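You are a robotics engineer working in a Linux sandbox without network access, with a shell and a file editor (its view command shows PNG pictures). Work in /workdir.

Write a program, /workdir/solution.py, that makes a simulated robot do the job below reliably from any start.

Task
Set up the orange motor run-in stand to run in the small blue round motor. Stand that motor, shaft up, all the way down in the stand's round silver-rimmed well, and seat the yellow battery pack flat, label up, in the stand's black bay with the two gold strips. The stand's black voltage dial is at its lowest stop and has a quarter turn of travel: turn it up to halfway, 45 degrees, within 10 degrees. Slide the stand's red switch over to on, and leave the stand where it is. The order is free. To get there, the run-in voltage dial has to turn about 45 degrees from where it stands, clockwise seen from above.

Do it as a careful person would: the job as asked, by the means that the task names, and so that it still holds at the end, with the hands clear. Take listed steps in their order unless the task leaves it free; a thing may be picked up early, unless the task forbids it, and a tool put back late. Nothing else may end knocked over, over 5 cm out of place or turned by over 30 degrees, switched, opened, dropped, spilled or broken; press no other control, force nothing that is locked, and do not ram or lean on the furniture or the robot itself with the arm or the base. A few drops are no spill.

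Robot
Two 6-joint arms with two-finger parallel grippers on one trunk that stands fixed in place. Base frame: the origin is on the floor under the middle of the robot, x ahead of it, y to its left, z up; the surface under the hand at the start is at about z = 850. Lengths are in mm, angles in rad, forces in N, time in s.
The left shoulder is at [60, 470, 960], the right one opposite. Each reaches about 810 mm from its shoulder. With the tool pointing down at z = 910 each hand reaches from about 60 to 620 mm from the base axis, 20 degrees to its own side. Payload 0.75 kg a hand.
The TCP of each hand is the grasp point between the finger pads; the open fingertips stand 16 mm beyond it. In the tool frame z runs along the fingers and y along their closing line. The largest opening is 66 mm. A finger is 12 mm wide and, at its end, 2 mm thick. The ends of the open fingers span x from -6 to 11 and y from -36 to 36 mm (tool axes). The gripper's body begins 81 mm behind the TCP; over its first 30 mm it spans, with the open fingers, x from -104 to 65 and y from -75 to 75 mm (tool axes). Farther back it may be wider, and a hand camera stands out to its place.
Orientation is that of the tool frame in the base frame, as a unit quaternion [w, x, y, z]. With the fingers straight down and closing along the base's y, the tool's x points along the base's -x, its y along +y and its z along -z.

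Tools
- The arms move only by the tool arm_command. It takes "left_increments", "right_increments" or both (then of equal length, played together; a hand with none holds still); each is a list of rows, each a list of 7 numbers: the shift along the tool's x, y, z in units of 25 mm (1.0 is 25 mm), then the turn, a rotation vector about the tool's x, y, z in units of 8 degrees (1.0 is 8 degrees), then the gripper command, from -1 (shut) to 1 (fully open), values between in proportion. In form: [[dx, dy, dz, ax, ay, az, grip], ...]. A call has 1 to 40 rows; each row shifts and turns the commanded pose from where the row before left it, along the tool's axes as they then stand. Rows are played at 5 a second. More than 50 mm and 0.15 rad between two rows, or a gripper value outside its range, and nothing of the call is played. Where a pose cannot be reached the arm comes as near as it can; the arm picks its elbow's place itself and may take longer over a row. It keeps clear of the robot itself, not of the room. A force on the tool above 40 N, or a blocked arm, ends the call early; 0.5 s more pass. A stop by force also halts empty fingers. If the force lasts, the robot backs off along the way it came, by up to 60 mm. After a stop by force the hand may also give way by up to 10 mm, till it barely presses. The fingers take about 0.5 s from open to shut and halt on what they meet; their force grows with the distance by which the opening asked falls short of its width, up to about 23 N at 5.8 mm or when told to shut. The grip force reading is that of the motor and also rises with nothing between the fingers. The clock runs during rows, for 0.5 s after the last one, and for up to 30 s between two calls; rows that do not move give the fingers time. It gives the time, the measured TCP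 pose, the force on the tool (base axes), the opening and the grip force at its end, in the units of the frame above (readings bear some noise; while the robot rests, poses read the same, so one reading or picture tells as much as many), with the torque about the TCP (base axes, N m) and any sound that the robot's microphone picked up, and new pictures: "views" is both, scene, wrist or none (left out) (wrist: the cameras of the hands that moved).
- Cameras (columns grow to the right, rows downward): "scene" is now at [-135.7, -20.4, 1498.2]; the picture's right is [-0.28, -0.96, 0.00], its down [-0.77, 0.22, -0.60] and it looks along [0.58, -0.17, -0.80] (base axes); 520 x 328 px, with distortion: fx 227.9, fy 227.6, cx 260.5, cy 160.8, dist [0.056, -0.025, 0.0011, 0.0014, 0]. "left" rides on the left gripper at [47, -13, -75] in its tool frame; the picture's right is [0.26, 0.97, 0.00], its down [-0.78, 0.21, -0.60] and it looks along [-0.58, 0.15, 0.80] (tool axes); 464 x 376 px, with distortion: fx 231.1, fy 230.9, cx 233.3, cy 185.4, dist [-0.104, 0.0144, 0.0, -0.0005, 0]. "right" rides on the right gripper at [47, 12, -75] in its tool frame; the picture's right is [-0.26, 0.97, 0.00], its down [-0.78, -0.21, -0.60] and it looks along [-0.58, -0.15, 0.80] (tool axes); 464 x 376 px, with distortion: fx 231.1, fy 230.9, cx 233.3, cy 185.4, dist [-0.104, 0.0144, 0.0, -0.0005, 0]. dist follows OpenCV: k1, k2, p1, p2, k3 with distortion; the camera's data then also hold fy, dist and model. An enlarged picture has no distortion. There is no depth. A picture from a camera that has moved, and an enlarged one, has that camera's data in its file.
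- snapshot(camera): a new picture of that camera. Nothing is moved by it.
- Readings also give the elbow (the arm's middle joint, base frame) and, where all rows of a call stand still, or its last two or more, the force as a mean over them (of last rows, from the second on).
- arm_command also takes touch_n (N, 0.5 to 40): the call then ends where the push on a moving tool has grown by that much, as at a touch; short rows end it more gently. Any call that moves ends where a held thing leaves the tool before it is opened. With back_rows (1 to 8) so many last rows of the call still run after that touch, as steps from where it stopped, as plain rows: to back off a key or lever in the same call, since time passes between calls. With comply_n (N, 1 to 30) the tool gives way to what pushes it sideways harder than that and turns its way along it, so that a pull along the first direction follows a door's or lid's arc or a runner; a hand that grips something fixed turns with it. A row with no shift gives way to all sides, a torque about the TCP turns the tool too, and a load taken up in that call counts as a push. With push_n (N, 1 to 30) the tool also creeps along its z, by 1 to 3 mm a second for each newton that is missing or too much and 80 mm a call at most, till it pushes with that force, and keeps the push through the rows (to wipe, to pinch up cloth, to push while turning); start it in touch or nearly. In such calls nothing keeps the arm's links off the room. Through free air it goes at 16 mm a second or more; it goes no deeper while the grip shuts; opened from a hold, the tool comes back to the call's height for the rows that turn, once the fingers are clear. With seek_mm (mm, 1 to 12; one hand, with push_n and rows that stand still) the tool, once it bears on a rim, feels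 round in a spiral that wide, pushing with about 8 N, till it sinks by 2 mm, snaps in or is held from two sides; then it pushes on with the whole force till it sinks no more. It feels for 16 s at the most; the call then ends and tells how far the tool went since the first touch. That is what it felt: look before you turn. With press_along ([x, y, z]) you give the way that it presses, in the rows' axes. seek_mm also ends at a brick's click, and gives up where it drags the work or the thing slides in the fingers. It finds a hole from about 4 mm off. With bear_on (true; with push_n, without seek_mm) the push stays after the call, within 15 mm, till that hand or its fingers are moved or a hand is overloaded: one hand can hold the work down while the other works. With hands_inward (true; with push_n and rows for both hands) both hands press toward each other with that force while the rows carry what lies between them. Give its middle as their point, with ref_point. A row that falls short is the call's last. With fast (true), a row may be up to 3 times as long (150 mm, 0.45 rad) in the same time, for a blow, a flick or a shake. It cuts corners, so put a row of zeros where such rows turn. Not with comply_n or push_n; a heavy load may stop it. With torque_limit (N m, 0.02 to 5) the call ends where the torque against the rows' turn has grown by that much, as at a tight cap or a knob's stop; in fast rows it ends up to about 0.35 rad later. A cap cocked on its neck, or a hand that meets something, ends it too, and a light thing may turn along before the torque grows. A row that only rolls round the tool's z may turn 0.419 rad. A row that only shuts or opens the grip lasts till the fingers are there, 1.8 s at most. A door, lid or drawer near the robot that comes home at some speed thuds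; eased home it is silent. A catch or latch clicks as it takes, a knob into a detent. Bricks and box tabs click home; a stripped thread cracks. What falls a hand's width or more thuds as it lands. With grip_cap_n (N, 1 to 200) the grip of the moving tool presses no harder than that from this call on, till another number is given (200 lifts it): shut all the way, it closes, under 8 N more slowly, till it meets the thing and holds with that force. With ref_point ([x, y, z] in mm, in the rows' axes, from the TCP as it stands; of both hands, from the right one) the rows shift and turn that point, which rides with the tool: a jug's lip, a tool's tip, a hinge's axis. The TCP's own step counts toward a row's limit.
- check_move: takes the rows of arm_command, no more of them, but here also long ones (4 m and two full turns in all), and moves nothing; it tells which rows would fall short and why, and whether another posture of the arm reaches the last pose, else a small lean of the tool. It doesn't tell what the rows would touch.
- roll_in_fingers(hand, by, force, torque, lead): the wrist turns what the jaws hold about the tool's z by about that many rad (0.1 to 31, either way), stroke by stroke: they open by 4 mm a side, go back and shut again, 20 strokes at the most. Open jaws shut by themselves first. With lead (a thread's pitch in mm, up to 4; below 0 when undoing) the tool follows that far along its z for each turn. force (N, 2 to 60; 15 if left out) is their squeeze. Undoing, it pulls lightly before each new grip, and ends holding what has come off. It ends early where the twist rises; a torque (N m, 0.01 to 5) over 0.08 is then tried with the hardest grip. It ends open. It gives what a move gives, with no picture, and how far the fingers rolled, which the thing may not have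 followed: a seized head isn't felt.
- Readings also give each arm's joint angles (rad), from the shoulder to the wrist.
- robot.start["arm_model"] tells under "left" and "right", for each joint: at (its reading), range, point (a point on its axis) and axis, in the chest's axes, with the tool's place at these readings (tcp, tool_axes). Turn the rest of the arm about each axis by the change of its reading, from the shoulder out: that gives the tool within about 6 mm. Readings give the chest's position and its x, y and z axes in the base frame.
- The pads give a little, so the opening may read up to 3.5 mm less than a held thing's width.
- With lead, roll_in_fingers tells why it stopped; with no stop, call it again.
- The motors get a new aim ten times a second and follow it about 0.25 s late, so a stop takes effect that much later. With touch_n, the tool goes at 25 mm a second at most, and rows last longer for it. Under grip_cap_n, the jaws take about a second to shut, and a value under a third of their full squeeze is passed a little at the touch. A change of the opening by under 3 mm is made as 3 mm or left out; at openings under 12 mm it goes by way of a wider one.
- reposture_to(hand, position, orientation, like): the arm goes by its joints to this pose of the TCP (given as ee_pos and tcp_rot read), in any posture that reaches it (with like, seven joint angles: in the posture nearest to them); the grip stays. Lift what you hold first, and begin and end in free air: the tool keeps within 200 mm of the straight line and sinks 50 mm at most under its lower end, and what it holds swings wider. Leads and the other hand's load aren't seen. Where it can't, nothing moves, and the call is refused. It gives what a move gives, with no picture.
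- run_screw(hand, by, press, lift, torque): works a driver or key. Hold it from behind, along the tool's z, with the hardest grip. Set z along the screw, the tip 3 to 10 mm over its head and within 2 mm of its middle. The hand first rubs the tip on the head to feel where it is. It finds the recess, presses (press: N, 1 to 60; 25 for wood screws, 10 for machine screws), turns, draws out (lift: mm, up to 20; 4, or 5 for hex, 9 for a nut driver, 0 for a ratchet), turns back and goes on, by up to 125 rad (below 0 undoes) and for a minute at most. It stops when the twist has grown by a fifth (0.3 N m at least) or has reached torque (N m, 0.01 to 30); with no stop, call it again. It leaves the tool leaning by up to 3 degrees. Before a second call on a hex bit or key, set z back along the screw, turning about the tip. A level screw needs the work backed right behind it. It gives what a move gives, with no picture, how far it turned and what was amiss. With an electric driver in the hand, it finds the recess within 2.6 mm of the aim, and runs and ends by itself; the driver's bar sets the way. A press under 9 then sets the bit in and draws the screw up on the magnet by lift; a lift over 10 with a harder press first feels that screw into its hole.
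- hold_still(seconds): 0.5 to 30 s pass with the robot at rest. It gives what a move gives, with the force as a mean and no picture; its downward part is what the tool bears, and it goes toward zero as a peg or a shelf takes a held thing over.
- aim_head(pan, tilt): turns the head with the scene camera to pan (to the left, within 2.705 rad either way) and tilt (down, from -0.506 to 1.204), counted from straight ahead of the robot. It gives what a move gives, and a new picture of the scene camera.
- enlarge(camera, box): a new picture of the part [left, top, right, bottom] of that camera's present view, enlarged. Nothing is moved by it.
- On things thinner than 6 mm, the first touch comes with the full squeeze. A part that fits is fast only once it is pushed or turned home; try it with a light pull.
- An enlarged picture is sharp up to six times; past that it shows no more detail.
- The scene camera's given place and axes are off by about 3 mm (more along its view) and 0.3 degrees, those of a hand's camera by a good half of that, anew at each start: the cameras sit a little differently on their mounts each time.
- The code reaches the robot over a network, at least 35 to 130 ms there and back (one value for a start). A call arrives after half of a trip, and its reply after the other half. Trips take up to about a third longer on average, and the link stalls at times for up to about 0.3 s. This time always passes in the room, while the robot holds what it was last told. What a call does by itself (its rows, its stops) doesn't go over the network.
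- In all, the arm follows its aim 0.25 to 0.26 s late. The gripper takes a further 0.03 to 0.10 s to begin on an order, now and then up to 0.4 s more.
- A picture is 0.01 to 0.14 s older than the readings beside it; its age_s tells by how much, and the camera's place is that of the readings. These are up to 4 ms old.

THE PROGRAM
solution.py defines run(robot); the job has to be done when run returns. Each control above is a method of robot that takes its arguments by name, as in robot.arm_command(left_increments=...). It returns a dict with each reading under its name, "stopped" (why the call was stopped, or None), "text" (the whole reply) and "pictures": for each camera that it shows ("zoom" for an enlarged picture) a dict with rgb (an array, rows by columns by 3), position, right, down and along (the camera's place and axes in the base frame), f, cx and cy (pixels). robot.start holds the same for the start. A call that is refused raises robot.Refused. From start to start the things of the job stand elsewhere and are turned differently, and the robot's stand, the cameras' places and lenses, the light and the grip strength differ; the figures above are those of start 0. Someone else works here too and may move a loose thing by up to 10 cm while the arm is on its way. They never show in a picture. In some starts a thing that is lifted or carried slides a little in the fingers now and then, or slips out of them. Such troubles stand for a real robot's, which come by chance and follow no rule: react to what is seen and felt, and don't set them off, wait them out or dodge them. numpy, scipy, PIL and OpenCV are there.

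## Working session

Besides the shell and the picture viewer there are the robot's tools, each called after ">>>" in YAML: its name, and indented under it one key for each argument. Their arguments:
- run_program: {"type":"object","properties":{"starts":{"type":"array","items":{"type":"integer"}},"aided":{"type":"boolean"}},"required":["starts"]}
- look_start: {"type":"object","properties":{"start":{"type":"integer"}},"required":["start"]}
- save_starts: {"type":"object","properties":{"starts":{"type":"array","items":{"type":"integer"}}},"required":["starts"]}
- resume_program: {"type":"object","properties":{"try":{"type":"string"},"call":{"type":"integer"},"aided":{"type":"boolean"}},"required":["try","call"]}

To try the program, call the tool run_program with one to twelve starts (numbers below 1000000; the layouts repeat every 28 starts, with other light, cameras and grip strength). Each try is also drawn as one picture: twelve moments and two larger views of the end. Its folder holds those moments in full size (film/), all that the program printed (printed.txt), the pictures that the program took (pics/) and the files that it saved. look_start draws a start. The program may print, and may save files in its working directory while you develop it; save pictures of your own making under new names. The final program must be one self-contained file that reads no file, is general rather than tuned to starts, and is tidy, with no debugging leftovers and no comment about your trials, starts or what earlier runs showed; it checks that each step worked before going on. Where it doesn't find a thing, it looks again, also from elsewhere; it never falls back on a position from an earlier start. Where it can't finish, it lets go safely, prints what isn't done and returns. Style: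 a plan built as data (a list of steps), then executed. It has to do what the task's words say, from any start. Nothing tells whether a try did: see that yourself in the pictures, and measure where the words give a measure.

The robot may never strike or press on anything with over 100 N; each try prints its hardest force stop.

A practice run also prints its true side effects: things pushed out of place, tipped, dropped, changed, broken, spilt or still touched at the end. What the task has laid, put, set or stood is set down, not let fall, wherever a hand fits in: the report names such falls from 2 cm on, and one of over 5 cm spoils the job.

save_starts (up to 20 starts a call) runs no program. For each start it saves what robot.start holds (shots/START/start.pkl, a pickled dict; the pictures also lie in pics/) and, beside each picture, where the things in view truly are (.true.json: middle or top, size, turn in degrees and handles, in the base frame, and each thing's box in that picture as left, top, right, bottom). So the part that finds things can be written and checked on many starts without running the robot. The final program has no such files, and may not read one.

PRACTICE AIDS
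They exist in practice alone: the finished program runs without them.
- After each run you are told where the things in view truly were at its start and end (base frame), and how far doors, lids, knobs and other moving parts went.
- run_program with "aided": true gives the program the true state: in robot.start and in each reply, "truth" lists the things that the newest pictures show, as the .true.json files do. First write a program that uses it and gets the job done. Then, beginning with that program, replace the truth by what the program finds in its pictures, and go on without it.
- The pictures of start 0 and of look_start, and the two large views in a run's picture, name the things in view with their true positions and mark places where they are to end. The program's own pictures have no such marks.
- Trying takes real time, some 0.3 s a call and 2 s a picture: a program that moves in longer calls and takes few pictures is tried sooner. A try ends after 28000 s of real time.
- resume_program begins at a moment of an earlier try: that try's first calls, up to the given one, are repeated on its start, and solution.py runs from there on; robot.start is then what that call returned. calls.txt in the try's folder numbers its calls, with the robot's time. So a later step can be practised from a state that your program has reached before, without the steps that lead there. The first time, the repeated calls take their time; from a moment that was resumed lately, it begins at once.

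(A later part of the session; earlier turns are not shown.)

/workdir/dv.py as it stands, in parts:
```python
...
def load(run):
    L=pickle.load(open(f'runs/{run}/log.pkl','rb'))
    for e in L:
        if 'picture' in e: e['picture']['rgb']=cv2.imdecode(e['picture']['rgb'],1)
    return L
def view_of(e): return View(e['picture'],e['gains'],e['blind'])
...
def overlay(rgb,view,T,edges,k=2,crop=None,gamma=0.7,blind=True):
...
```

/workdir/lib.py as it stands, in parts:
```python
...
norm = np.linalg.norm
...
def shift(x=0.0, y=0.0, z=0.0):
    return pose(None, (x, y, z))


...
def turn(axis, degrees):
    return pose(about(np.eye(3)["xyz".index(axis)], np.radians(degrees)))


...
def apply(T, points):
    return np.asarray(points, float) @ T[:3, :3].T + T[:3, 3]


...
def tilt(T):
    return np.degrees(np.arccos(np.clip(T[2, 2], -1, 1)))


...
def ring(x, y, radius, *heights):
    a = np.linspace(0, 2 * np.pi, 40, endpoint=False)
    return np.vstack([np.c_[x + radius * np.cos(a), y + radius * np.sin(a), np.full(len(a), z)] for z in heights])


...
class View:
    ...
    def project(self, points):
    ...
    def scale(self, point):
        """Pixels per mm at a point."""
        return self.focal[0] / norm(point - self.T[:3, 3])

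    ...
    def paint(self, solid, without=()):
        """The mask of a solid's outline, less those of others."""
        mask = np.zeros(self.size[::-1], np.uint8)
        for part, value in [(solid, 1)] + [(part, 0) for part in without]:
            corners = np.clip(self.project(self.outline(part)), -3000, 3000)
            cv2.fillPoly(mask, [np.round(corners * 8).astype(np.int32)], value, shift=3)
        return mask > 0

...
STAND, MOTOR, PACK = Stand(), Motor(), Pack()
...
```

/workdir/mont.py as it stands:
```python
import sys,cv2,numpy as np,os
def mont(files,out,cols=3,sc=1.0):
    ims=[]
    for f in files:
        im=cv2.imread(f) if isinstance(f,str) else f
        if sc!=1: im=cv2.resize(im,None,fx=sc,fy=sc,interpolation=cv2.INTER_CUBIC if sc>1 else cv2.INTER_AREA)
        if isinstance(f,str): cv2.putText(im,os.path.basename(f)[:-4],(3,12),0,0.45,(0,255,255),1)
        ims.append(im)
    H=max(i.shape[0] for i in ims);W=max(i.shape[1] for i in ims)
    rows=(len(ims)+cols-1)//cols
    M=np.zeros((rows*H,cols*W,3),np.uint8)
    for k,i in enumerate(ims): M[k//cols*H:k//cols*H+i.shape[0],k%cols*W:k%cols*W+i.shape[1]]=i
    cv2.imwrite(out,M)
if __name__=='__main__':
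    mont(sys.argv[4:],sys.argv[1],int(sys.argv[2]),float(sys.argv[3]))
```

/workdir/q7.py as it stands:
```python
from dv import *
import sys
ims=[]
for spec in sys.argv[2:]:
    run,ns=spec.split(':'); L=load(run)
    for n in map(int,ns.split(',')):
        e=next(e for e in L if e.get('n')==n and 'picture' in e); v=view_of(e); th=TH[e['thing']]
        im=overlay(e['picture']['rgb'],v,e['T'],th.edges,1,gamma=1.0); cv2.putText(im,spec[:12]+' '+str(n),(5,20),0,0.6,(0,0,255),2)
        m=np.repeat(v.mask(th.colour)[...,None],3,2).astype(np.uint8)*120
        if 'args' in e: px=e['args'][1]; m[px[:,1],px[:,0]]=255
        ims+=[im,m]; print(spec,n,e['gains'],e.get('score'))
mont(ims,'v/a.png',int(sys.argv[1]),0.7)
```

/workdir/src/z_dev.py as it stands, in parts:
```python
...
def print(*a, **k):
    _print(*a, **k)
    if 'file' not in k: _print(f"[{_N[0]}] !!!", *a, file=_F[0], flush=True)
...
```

```bash
cd /workdir && for s in 22 23 24; do echo == $s; grep -E "recognise|next_carry|!!!|FAIL|grip \(0,\)|TEXT" runs/015_start$s/dev.txt | cut -c1-150 | head -48; done
```

```text
== 22
[4]   recognise stand 0.95 [398.7 -53.1 850. ] tilt 0 hd -91
[8]   recognise battery pack 0.81 [410.4 135.9 850. ] tilt 0 hd 107
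[8] next_carry 3.8 left hd -163 lean 20 -> [413.2  -3.2 878. ] hd -1 lean 20 w 30
[11]   recognise battery pack 0.79 [410.5 133.  847.9] tilt 1 hd 108
[32] grip (0,) w 28.8 f 33.0 F [7.8, -4.4, -0.6]
[39] grip (0,) w 0.0 f 25.9 F [-15.3, 23.6, -6.5]
[39] !!! Trouble before the battery pack lies in the bay: FORCED DROP bat goal 12 14 -10 ('y', 0)
[44]   recognise stand 0.89 [398.7 -52.9 850. ] tilt 0 hd -90
[48]   recognise battery pack 0.66 [439.   -4.1 850. ] tilt 0 hd -93
[48]   recognise battery pack 0.85 [416.   -3.5 876. ] tilt 0 hd -90
[48] next_carry 20.1 right hd 90 lean 30 -> [ 286.  -152.1  850. ] hd 105 lean 30 w 48
[51]   recognise battery pack 0.41 [412.6  31.1 851.2] tilt 1 hd -89
[51]   recognise battery pack 0.60 [416.1  -2.9 882.8] tilt 1 hd -90
[60]   recognise motor 0.88 [ 405.  -275.6  850. ] tilt 0 hd 20
[60] next_carry 0.1 right hd -70 lean 20 -> [ 418.4 -101.   876. ] hd -0 lean 20 w 24
[63]   recognise motor 0.88 [ 402.  -270.3  850. ] tilt 2 hd -159
[68]   track motor max 0.12 of 4 FAIL
[68] !!! Trouble before the motor stands in the well: the motor isn't seen where it was expected
[73]   recognise stand 0.89 [398.7 -52.9 850. ] tilt 0 hd -90
[77]   recognise motor 0.90 [ 370.  -223.5  850. ] tilt 0 hd -163
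[77] next_carry 0.1 right hd -73 lean 20 -> [ 418.4 -101.   876. ] hd -0 lean 20 w 24
[80]   recognise motor 0.88 [ 366.6 -218.6  850.3] tilt 2 hd 18
[95] grip (0,) w 23.4 f 32.8 F [1.3, 2.1, 7.7]
[103] grip (0,) w 0.0 f 22.7 F [-0.6, 1.0, -0.2]
[103] !!! Trouble before the motor stands in the well: FORCED DROP mot half 0 0 0 ('y', -40)
[108]   recognise stand 0.89 [398.7 -52.9 850. ] tilt 0 hd -90
[112]   recognise motor 0.85 [ 397.2 -160.2  850. ] tilt 0 hd 57
[112] next_carry 1.3 right hd 132 lean 20 -> [ 418.3 -101.   876. ] hd -15 lean 20 w 24
[115]   recognise motor 0.94 [ 401.2 -157.2  854.8] tilt 2 hd -122
[130] grip (0,) w 23.4 f 32.6 F [5.7, 1.5, 8.2]
[131] !!! Trouble before the motor stands in the well: the right arm was stopped: stopped in row 6 (right hand): the held thing left the tool; the com
[136]   recognise stand 0.89 [398.7 -52.9 850. ] tilt 0 hd -90
[140]   recognise motor 0.84 [ 399.9 -158.5  850. ] tilt 0 hd 55
[140] next_carry 1.4 right hd 115 lean 20 -> [ 418.3 -101.   876. ] hd -30 lean 20 w 24
[143]   recognise motor 0.95 [ 403.3 -156.3  854.6] tilt 1 hd 56
[158] grip (0,) w 23.4 f 33.1 F [0.1, -0.2, 6.9]
[235] TEXT heard: click
[245]   recognise stand 0.88 [398.7 -53.5 850. ] tilt 0 hd -90
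[249] !!! Done: the battery pack lies in the bay.
[249] !!! Done: the motor stands in the well.
[249] !!! Done: the dial is at halfway.
[249] !!! Done: the switch is on.
== 23
[4]   recognise stand 0.83 [407.3 -50.5 850. ] tilt 0 hd -90
[8]   recognise battery pack 0.71 [425.1 211.4 850. ] tilt 0 hd -62
[8] next_carry 2.2 left hd 28 lean 30 -> [421.1  -0.4 878. ] hd 0 lean 30 w 30
[12]   recognise battery pack 0.73 [425.6 215.3 849. ] tilt 2 hd -63
[30] grip (0,) w 28.8 f 33.1 F [10.6, -11.5, -1.1]
[37] grip (0,) w 0.0 f 25.1 F [-7.0, 11.9, -3.9]
[37] !!! Trouble before the battery pack lies in the bay: FORCED DROP bat goal 12 14 -10 ('y', 0)
[42]   recognise stand 0.81 [406.9 -50.4 850. ] tilt 0 hd -90
[46]   recognise battery pack 0.50 [469.5  12.7 850. ] tilt 0 hd -88
[46]   recognise battery pack 0.66 [446.4  12.6 876. ] tilt 0 hd -88
[46] next_carry 7.7 left hd 2 lean 35 -> [420.8  -0.3 878. ] hd 0 lean 35 w 30
[49]   recognise battery pack 0.45 [471.9  18.6 863.8] tilt 10 hd -89
[49]   recognise battery pack 0.72 [436.1  15.1 885.9] tilt 2 hd -88
[64] grip (0,) w 28.8 f 32.5 F [-10.4, 18.8, 0.3]
[102]   recognise motor 0.74 [ 351.3 -293.3  850. ] tilt 0 hd 66
[102] next_carry 0.1 right hd -24 lean 25 -> [427.  -98.3 876. ] hd 0 lean 25 w 24
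[105]   recognise motor 0.74 [ 339.1 -292.5  847.4] tilt 2 hd 68
[120] grip (0,) w 23.6 f 33.2 F [-3.2, -0.8, 5.2]
[128] grip (0,) w 0.0 f 25.6 F [1.0, -0.4, 5.3]
[128] !!! Trouble before the motor stands in the well: FORCED DROP mot half 0 0 0 ('y', -40)
[133]   recognise stand 0.79 [407.1 -50.3 850. ] tilt 0 hd -90
[138]   recognise motor 0.73 [ 382.2 -188.5  862.2] tilt 90 hd -171
[139] next_carry 47.6 right hd -6 lean 55 -> [295.1 -50.7 850. ] hd -75 lean -35 w 24
[143]   recognise motor 0.70 [ 332.2 -192.4  858.7] tilt 91 hd -173
[144] !!! Trouble before the motor stands in the well: no hand can take the motor as it lies
[149]   recognise stand 0.78 [407.  -50.5 850. ] tilt 0 hd -90
[154]   recognise motor 0.73 [ 348.  -184.8  862.2] tilt 90 hd -172
[154] next_carry 48.0 right hd -6 lean -35 -> [295.  -50.8 850. ] hd 90 lean 55 w 24
[158]   recognise motor 0.52 [ 375.2 -189.4  862.2] tilt 90 hd -13
[159] next_carry 49.4 right hd -6 lean 55 -> [295.  -50.8 850. ] hd 180 lean -35 w 24
[164]   recognise motor 0.74 [ 369.8 -195.4  857.5] tilt 90 hd 10
[188] grip (0,) w 0.6 f 33.0 F [3.1, 7.5, -1.6]
[188] !!! Trouble before the motor stands in the well: the fingers missed the motor
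[193]   recognise stand 0.79 [407.1 -50.3 850. ] tilt 0 hd -90
[198]   recognise motor 0.77 [ 386.6 -190.6  862.2] tilt 90 hd 177
[198] next_carry 47.0 right hd 173 lean -35 -> [295.1 -50.7 850. ] hd 90 lean 55 w 24
[202]   recognise motor 0.52 [ 370.9 -202.1  862.1] tilt 90 hd 176
[220] grip (0,) w 23.6 f 33.4 F [-0.9, -4.0, 3.3]
[241]   recognise motor 0.85 [293.1 -45.8 850. ] tilt 0 hd -3
[241] next_carry 0.1 right hd 87 lean 25 -> [427.2 -98.3 876. ] hd 0 lean 25 w 24
[244]   recognise motor 0.96 [288.3 -41.2 850. ] tilt 2 hd 178
[259] grip (0,) w 23.6 f 33.5 F [-8.2, -10.7, 2.2]
[325] TEXT heard: click
[335]   recognise stand 0.75 [406.1 -51.3 850. ] tilt 0 hd -89
[339] !!! Done: the battery pack lies in the bay.
[339] !!! Done: the motor stands in the well.
[339] !!! Done: the dial is at halfway.
[339] !!! Done: the switch is on.
== 24
[4]   recognise stand 0.91 [405.7 -49.4 850. ] tilt 0 hd -90
[8]   recognise battery pack 0.88 [445.9 138.2 850. ] tilt 0 hd -30
[8] next_carry 3.7 left hd 60 lean 20 -> [419.6   0.6 878. ] hd 0 lean 20 w 30
[11]   recognise battery pack 0.69 [443.1 139.4 853.3] tilt 3 hd -28
[26] grip (0,) w 28.8 f 33.6 F [-3.3, 1.6, 4.3]
[33] grip (0,) w 0.0 f 26.0 F [-2.2, 3.2, 0.7]
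[33] !!! Trouble before the battery pack lies in the bay: FORCED DROP bat goal 12 14 -10 ('y', 0)
[38]   recognise stand 0.87 [405.7 -49.5 850. ] tilt 0 hd -90
[42]   recognise battery pack 0.56 [471.6  16.5 850. ] tilt 0 hd -92
[42]   recognise battery pack 0.80 [448.2  16.1 876. ] tilt 0 hd -91
[42] next_carry 8.3 left hd -1 lean 25 -> [419.6   0.6 878. ] hd 0 lean 25 w 30
[45]   recognise battery pack 0.25 [409.5  14.  873.6] tilt 1 hd -178
[45]   recognise battery pack 0.32 [452.   22.6 861.5] tilt 4 hd 93
[45]   recognise battery pack 0.80 [435.8  14.8 888.9] tilt 3 hd -89
[60] grip (0,) w 28.7 f 32.6 F [-7.5, 10.6, 0.0]
[95]   recognise motor 0.92 [ 298.7 -157.5  850. ] tilt 0 hd -9
[95] next_carry 0.2 right hd 81 lean 25 -> [425.8 -97.4 876. ] hd 0 lean 25 w 24
[98]   recognise motor 0.98 [ 289.9 -163.7  848.6] tilt 2 hd -10
[113] grip (0,) w 23.7 f 33.5 F [-6.6, -5.7, 1.2]
[121] grip (0,) w 0.0 f 26.0 F [-0.7, 1.1, 0.2]
[121] !!! Trouble before the motor stands in the well: FORCED DROP mot half 0 0 0 ('y', -40)
[127]   recognise stand 0.87 [405.8 -49.4 850. ] tilt 0 hd -90
[131]   recognise motor 0.93 [ 299.9 -150.3  862.2] tilt 90 hd 83
[131] next_carry 46.8 right hd 96 lean 55 -> [293.8 -49.6 850. ] hd 180 lean -35 w 24
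[135] !!! Trouble before the motor stands in the well: the motor is no longer where it was seen
[140]   recognise stand 0.86 [405.8 -49.4 850. ] tilt 0 hd -90
[144]   recognise motor 0.93 [ 299.9 -150.3  862.2] tilt 90 hd 83
[144] next_carry 46.8 right hd 96 lean 55 -> [293.8 -49.7 850. ] hd -75 lean -35 w 24
[148] !!! Trouble before the motor stands in the well: the motor is no longer where it was seen
[153]   recognise stand 0.87 [405.8 -49.4 850. ] tilt 0 hd -90
[157]   recognise motor 0.93 [ 299.8 -150.2  862.2] tilt 90 hd 79
[157] next_carry 46.8 right hd 96 lean 55 -> [293.8 -49.6 850. ] hd 180 lean -35 w 24
[161] !!! Trouble before the motor stands in the well: the motor is no longer where it was seen
[166]   recognise stand 0.86 [405.8 -49.4 850. ] tilt 0 hd -90
[170]   recognise motor 0.93 [ 303.6 -184.3  862.2] tilt 90 hd 81
[170] next_carry 9.0 right hd -84 lean 20 -> [307.8   5.5 862.2] hd 20 lean 20 w 24
[174]   recognise motor 0.96 [ 296.5 -155.9  863.8] tilt 88 hd -97
[175] next_carry 43.2 right hd -85 lean -34 -> [ 351.1 -184.5  850. ] hd -0 lean 55 w 24
[180]   recognise motor 0.95 [ 296.2 -184.   864.7] tilt 89 hd 99
[181] !!! Trouble before the motor stands in the well: no hand can take the motor as it lies
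[186]   recognise stand 0.87 [405.8 -49.4 850. ] tilt 0 hd -90
[190]   recognise motor 0.94 [ 300.  -150.3  862.2] tilt 90 hd 82
[190] next_carry 46.8 right hd 96 lean 55 -> [293.8 -49.7 850. ] hd 180 lean -35 w 24
[194] !!! Trouble before the motor stands in the well: the motor is no longer where it was seen
[199]   recognise stand 0.86 [405.8 -49.4 850. ] tilt 0 hd -90
[230] TEXT heard: click
[240]   recognise stand 0.86 [405.5 -49.4 850. ] tilt 0 hd -90
[248]   recognise motor 0.93 [ 303.6 -184.3  862.2] tilt 90 hd 80
```

```bash
cd /workdir && for s in 25; do echo == $s; grep -E "recognise|next_carry|!!!|FAIL|TEXT" runs/015_start$s/dev.txt | cut -c1-150 | head -50; done
```

```text
== 25
[4]   recognise stand 0.86 [407.5 -46.1 850. ] tilt 0 hd -90
[8]   recognise battery pack 0.86 [360.5 157.1 850. ] tilt 0 hd -155
[8] next_carry 2.5 left hd -65 lean 25 -> [421.2   4.  878. ] hd 0 lean 25 w 30
[12] !!! Trouble before the battery pack lies in the bay: the battery pack is no longer where it was seen
[17]   recognise stand 0.87 [407.6 -46.1 850. ] tilt 0 hd -90
[21]   recognise battery pack 0.81 [305.2  90.4 850. ] tilt 0 hd -146
[21] next_carry 2.6 left hd -56 lean 20 -> [421.2   4.  878. ] hd 0 lean 20 w 30
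[24]   recognise battery pack 0.79 [298.5  80.4 854.8] tilt 2 hd -146
[47] !!! Trouble before the battery pack lies in the bay: FORCED DROP bat half 0 0 10 ('x', 35)
[52]   recognise stand 0.87 [407.6 -46.1 850. ] tilt 0 hd -90
[56]   recognise battery pack 0.82 [397.1  89.2 867. ] tilt 180 hd -132
[56] next_carry 18.0 left hd -42 lean 20 -> [295.   53.2 867. ] hd 15 lean 20 w 30
[60]   recognise battery pack 0.82 [390.9  78.8 870.8] tilt 178 hd -132
[96]   recognise battery pack 0.82 [304.2  64.1 867. ] tilt 180 hd -74
[96] next_carry 18.0 left hd 16 lean 20 -> [295.   53.2 867. ] hd 15 lean 20 w 30
[100]   recognise battery pack 0.80 [295.5  52.2 868.5] tilt 179 hd -74
[135]   recognise battery pack 0.85 [304.1  64.4 867. ] tilt 180 hd 107
[135] next_carry 18.0 left hd 17 lean 20 -> [295.   53.2 867. ] hd -75 lean 20 w 30
[139]   recognise battery pack 0.77 [295.8  52.8 868.7] tilt 179 hd -73
[140] next_carry 18.0 left hd 16 lean 21 -> [295.   53.2 867. ] hd 15 lean 20 w 30
[145]   recognise battery pack 0.76 [297.8  52.1 865.1] tilt 177 hd -75
[181]   recognise battery pack 0.85 [305.1  63.2 867. ] tilt 180 hd -74
[181] next_carry 18.0 left hd 16 lean 20 -> [295.   53.2 867. ] hd 15 lean 20 w 30
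[185]   recognise battery pack 0.75 [297.7  51.1 867.3] tilt 176 hd -77
[221]   recognise battery pack 0.71 [305.4  64.3 867. ] tilt 180 hd -76
[222]   recognise battery pack 0.30 [481.8 -40.6 850. ] tilt 0 hd 178
[222]   recognise battery pack 0.28 [457.3 -38.7 876. ] tilt 0 hd 179
[223]   recognise battery pack 0.36 [365.6   5.  876. ] tilt 0 hd 1
[223] next_carry 18.0 left hd 14 lean 20 -> [295.   53.2 867. ] hd 15 lean 20 w 30
[227]   recognise battery pack 0.77 [296.8  53.3 868.6] tilt 179 hd -74
[257] !!! Trouble before the battery pack lies in the bay: the battery pack didn't get to its seat
[262]   recognise stand 0.87 [407.6 -46.1 850. ] tilt 0 hd -90
[266]   recognise battery pack 0.72 [306.3  61.9 867. ] tilt 180 hd -77
[267]   recognise battery pack 0.33 [482.3 -40.2 850. ] tilt 0 hd 177
[267]   recognise battery pack 0.30 [457.7 -39.5 876. ] tilt 0 hd -2
[268]   recognise battery pack 0.36 [365.7   4.9 876. ] tilt 0 hd 0
[268] next_carry 18.0 left hd 13 lean 20 -> [294.9  53.1 867. ] hd 15 lean 20 w 30
[272]   recognise battery pack 0.78 [298.1  51.2 868.2] tilt 178 hd -75
[308]   recognise battery pack 0.85 [304.5  62.2 867. ] tilt 180 hd -74
[308] next_carry 18.0 left hd 16 lean 20 -> [294.9  53.1 867. ] hd 15 lean 20 w 30
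[312]   recognise battery pack 0.80 [296.1  50.5 868.7] tilt 178 hd -74
[347]   recognise battery pack 0.83 [303.2  63.9 867. ] tilt 180 hd -74
[347] next_carry 18.0 left hd 16 lean 20 -> [294.9  53.1 867. ] hd 15 lean 20 w 30
[351]   recognise battery pack 0.74 [294.8  52.  868.7] tilt 179 hd -74
[387]   recognise battery pack 0.84 [305.3  63.5 867. ] tilt 180 hd -74
[387] next_carry 18.0 left hd 16 lean 20 -> [294.9  53.1 867. ] hd 15 lean 20 w 30
[391]   recognise battery pack 0.78 [297.1  51.9 868.6] tilt 178 hd -74
[426]   recognise battery pack 0.75 [303.8  62.9 867. ] tilt 180 hd 103
[427]   recognise battery pack 0.29 [482.5 -40.1 850. ] tilt 0 hd 177
[427]   recognise battery pack 0.29 [457.7 -39.7 876. ] tilt 0 hd -2
```

```bash
cd /workdir && python3 q7.py 6 015_start24:131,170,174,180 015_start23:138,143,158,164,202 >/dev/null; python3 - <<'E'
from dv import *
ims=[]
for run,ns in (('015_start24',(131,170,174,180)),('015_start23',(138,143,158,164,202,205,211,217))):
    L=load(run)
    for n in ns:
        e=next((e for e in L if e.get('n')==n and 'picture' in e and e['thing']=='motor' and e['T'] is not None),None)
        if e is None: continue
        v=view_of(e); c=v.project(apply(e['T'],(0,0,17))); r=int(38*v.scale(e['T'][:3,3])); 
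        im=overlay(e['picture']['rgb'],v,e['T'],MOTOR.edges,2,gamma=0.8); im=cv2.getRectSubPix(im,(4*r,4*r),tuple(2*c)); im=cv2.resize(im,(340,340)); cv2.putText(im,run[4:]+' %d'%n,(5,20),0,0.6,(0,0,255),2); ims.append(im)
mont(ims,'v/b.png',4,1.0)
E
```

```text
(no output)
```

View /workdir/v/b.png

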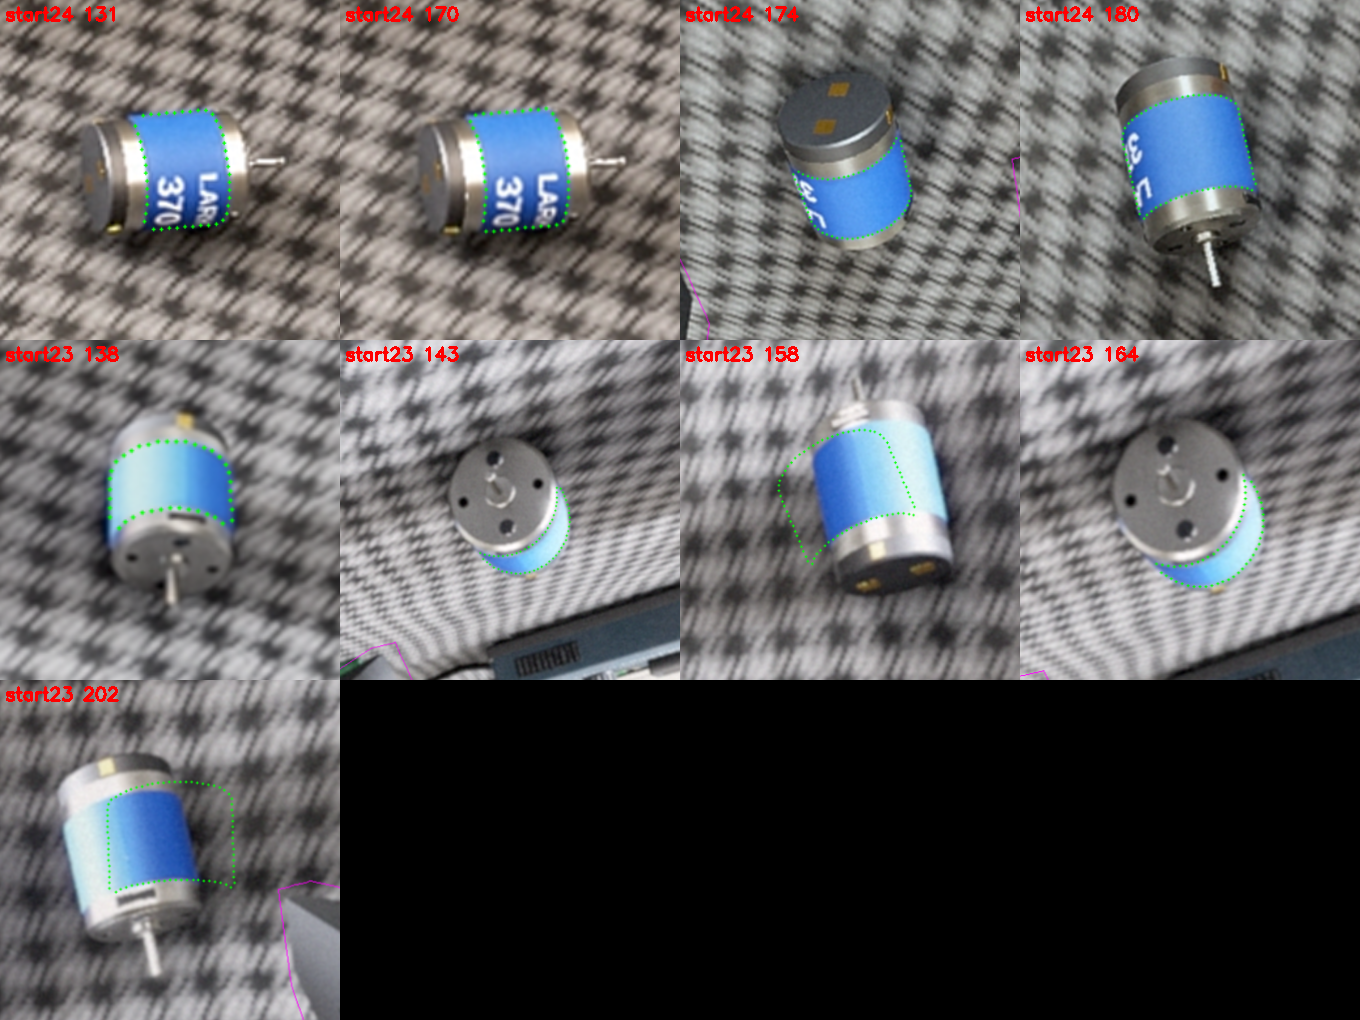

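```bash
cd /workdir && cat > q9.py <<'E'
from dv import *
FL=shift(z=34.35)@turn('x',180)
ims=[]
for run,n,flip in (('015_start24',174,0),('015_start24',180,1),('015_start24',131,0),('015_start23',138,0)):
    e=next(e for e in load(run) if e.get('n')==n and 'picture' in e); v=view_of(e); T=e['T']@(FL if flip else np.eye(4))
    eye=v.eye(T); a0=np.arctan2(eye[1],eye[0]); A,Z=np.meshgrid(a0+np.radians(np.linspace(-70,70,200)),np.arange(46,-4,-0.1))
    R=np.where(Z>31.2,12.2*np.sin(A-a0),0)
    P=np.where((Z>31.2)[...,None],np.stack([-R*np.sin(a0),R*np.cos(a0),Z],-1),np.stack([12.3*np.cos(A),12.3*np.sin(A),Z],-1))
    px=v.project(apply(T,P)).astype(np.float32); im=cv2.remap(e['picture']['rgb'][...,::-1].copy(),px[...,0],px[...,1],cv2.INTER_CUBIC)
    for z in range(0,46,5): y=int((46-z)*10); cv2.line(im,(0,y),(12,y),(0,0,255),1); cv2.putText(im,str(z),(14,y+4),0,0.4,(0,0,255))
    ims.append(im)
mont(ims,'v/b.png',4,1.5)
E
python3 q9.py
```

```text
(no output)
```

View /workdir/v/b.png

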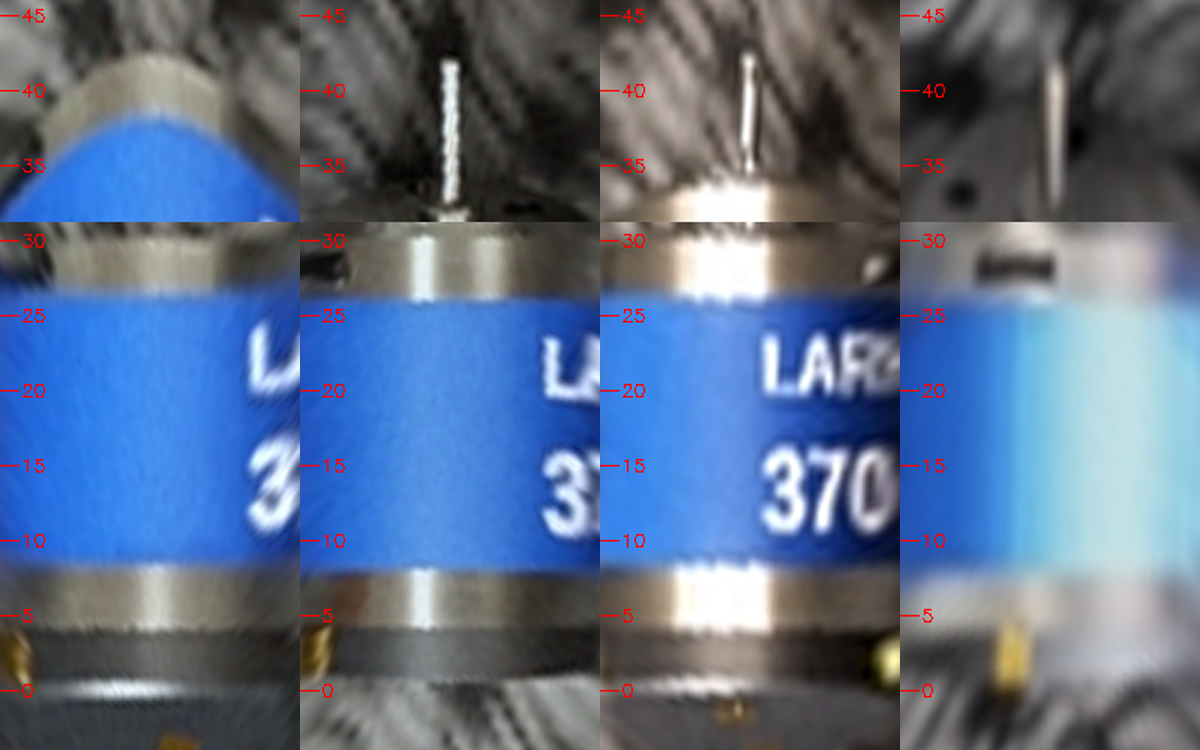

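```bash
cd /workdir && cat > q10.py <<'E'
from dv import *
import sys
FL=shift(z=34.35)@turn('x',180); cap=ring(0,0,13,0,4.1)
for run in sys.argv[1:]:
  out=[]
  for e in load(run):
    if e.get('thing')=='motor' and e['T'] is not None and tilt(e['T'])>60 and e.get('score',1)>0.45 :
        v=view_of(e); r=[]
        for T in (e['T'],e['T']@FL):
            r.append(v.channel['yellow per light'][v.paint(apply(T,cap),v.blind)].max(initial=0))
        ey=v.eye(e['T']@shift(z=17)); ax=e['T'][:3,2]
        print(run,e['n'],e['kind'][:3],'axis %4.0f'%np.degrees(np.arctan2(ax[1],ax[0])),'elev %3.0f'%np.degrees(np.arcsin(ey[2]/norm(ey))),'d %3.0f'%norm(ey),'gold %2.0f %2.0f'%tuple(r))
E
python3 q10.py 015_start23 015_start24 | awk 'NR%1==0' | cut -c5- | paste - - | head -60
```

```text
start23 138 rec axis  174 elev  38 d 830 gold 30  4	start23 143 rec axis   -4 elev -68 d 160 gold  7 16
start23 144 tra axis   -5 elev -69 d 167 gold 12 17	start23 154 rec axis   -6 elev -38 d 829 gold  3 30
start23 158 rec axis -175 elev -24 d 166 gold 28 15	start23 159 tra axis  174 elev -24 d 164 gold 28 15
start23 164 rec axis  176 elev  68 d 170 gold 16  5	start23 165 tra axis  175 elev  69 d 173 gold 20 10
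start23 166 tra axis  175 elev  69 d 174 gold 17 13	start23 169 tra axis  175 elev  76 d 140 gold 15 15
start23 172 tra axis  172 elev  81 d 117 gold 15 10	start23 175 tra axis  171 elev  80 d 107 gold 20 10
start23 178 tra axis  170 elev  80 d 105 gold 15 16	start23 181 tra axis  173 elev  80 d 118 gold 14 12
start23 184 tra axis  173 elev  80 d 108 gold 15 15	start23 187 tra axis  174 elev  80 d 110 gold 15 15
start23 198 rec axis  173 elev  39 d 833 gold 29  4	start23 202 rec axis  163 elev  16 d 162 gold 20  6
start23 203 tra axis  175 elev  19 d 165 gold 27  9	start23 204 tra axis  175 elev  19 d 165 gold 27  9
start23 207 tra axis  175 elev  18 d 136 gold 29  9	start23 210 tra axis  175 elev  14 d 115 gold 31  7
start23 213 tra axis  174 elev  12 d 104 gold 33  9	start23 216 tra axis  174 elev  11 d 105 gold 34 10
start23 219 tra axis  174 elev  11 d 102 gold 31  9	start23 223 tra axis  173 elev  11 d 102 gold 33  9
start24 131 rec axis  -84 elev -16 d 789 gold 40  7	start24 144 rec axis  -84 elev -16 d 789 gold 40  6
start24 157 rec axis  -84 elev -16 d 789 gold 32  6	start24 170 rec axis   96 elev  16 d 789 gold  7 30
start24 174 rec axis  -85 elev -39 d 173 gold 38  9	start24 175 tra axis  -85 elev -39 d 171 gold 46 13
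start24 180 rec axis   96 elev -20 d 167 gold 12 26	start24 181 tra axis   96 elev -21 d 166 gold 14 45
start24 190 rec axis  -84 elev -16 d 789 gold 40  7	start24 248 rec axis   96 elev  16 d 789 gold  7 33
start24 252 rec axis   95 elev  39 d 172 gold  7 38	start24 253 tra axis   95 elev  39 d 171 gold 10 43
start24 254 tra axis   95 elev  39 d 171 gold 12 45	start24 257 tra axis   95 elev  43 d 138 gold 14 43
start24 260 tra axis   95 elev  47 d 120 gold 10 46	start24 263 tra axis   95 elev  49 d 111 gold  9 44
start24 266 tra axis   95 elev  51 d 106 gold 10 45	start24 270 tra axis   94 elev  52 d 106 gold 11 44
start24 275 tra axis -160 elev  52 d 103 gold 17 38	start24 288 rec axis -160 elev  32 d 767 gold  6 21
start24 288 rec axis -160 elev  32 d 767 gold  6 21	start24 292 rec axis   20 elev -38 d 166 gold 33  8
start24 293 tra axis   20 elev -38 d 166 gold 33  9	start24 302 rec axis   20 elev -32 d 767 gold 24  6
start24 302 rec axis -159 elev  32 d 767 gold  6 24	start24 306 rec axis   20 elev -38 d 156 gold 33  7
start24 306 rec axis   20 elev -38 d 156 gold 33  7	start24 307 tra axis   20 elev -39 d 156 gold 37 10
start24 308 tra axis   20 elev -39 d 156 gold 36  9	start24 311 tra axis   20 elev -43 d 127 gold 34  9
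start24 314 tra axis   20 elev -46 d 107 gold 34  9	start24 317 tra axis   20 elev -48 d  99 gold 33 11
start24 320 tra axis   20 elev -49 d  93 gold 36 16	start24 324 tra axis   16 elev -47 d  92 gold 39 17
start24 329 tra axis   23 elev -48 d  93 gold 39 16	start24 342 rec axis -159 elev  32 d 769 gold  5 21
start24 346 rec axis -159 elev  38 d 166 gold 13 28	start24 347 tra axis -159 elev  38 d 166 gold 10 35
start24 348 tra axis -159 elev  38 d 166 gold  9 33	start24 351 tra axis -159 elev  43 d 139 gold  9 35
start24 354 tra axis -159 elev  47 d 119 gold 11 35	start24 357 tra axis -159 elev  49 d 111 gold 10 30
start24 360 tra axis -159 elev  50 d 106 gold 16 28	start24 364 tra axis -160 elev  51 d 104 gold 16 38
start24 369 tra axis -160 elev  51 d 103 gold 17 39	start24 382 rec axis -160 elev  32 d 768 gold  7 26
start24 386 rec axis   20 elev -37 d 167 gold 31  7	start24 387 tra axis   20 elev -38 d 166 gold 34  9
start24 396 rec axis -160 elev  32 d 768 gold  7 25	start24 396 rec axis  124 elev  17 d 769 gold  7  2
start24 400 rec axis   20 elev -38 d 166 gold 28  7	start24 401 tra axis   20 elev -38 d 165 gold 34  9
start24 410 rec axis   20 elev -32 d 768 gold 25  6	start24 414 rec axis   20 elev -38 d 158 gold 31  8
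start24 414 rec axis -160 elev  38 d 158 gold  8 31	start24 415 tra axis -160 elev  38 d 158 gold  9 34
start24 424 rec axis   20 elev -32 d 768 gold 24  6	start24 428 rec axis   20 elev -39 d 157 gold 28  8
start24 428 rec axis -160 elev  39 d 157 gold  8 28	start24 429 tra axis -160 elev  39 d 157 gold  9 34
start24 438 rec axis   20 elev -32 d 768 gold 24  6	start24 442 rec axis   20 elev -38 d 156 gold 32  9
start24 442 rec axis -160 elev  38 d 156 gold  9 32	start24 443 tra axis -160 elev  38 d 156 gold  9 35
```

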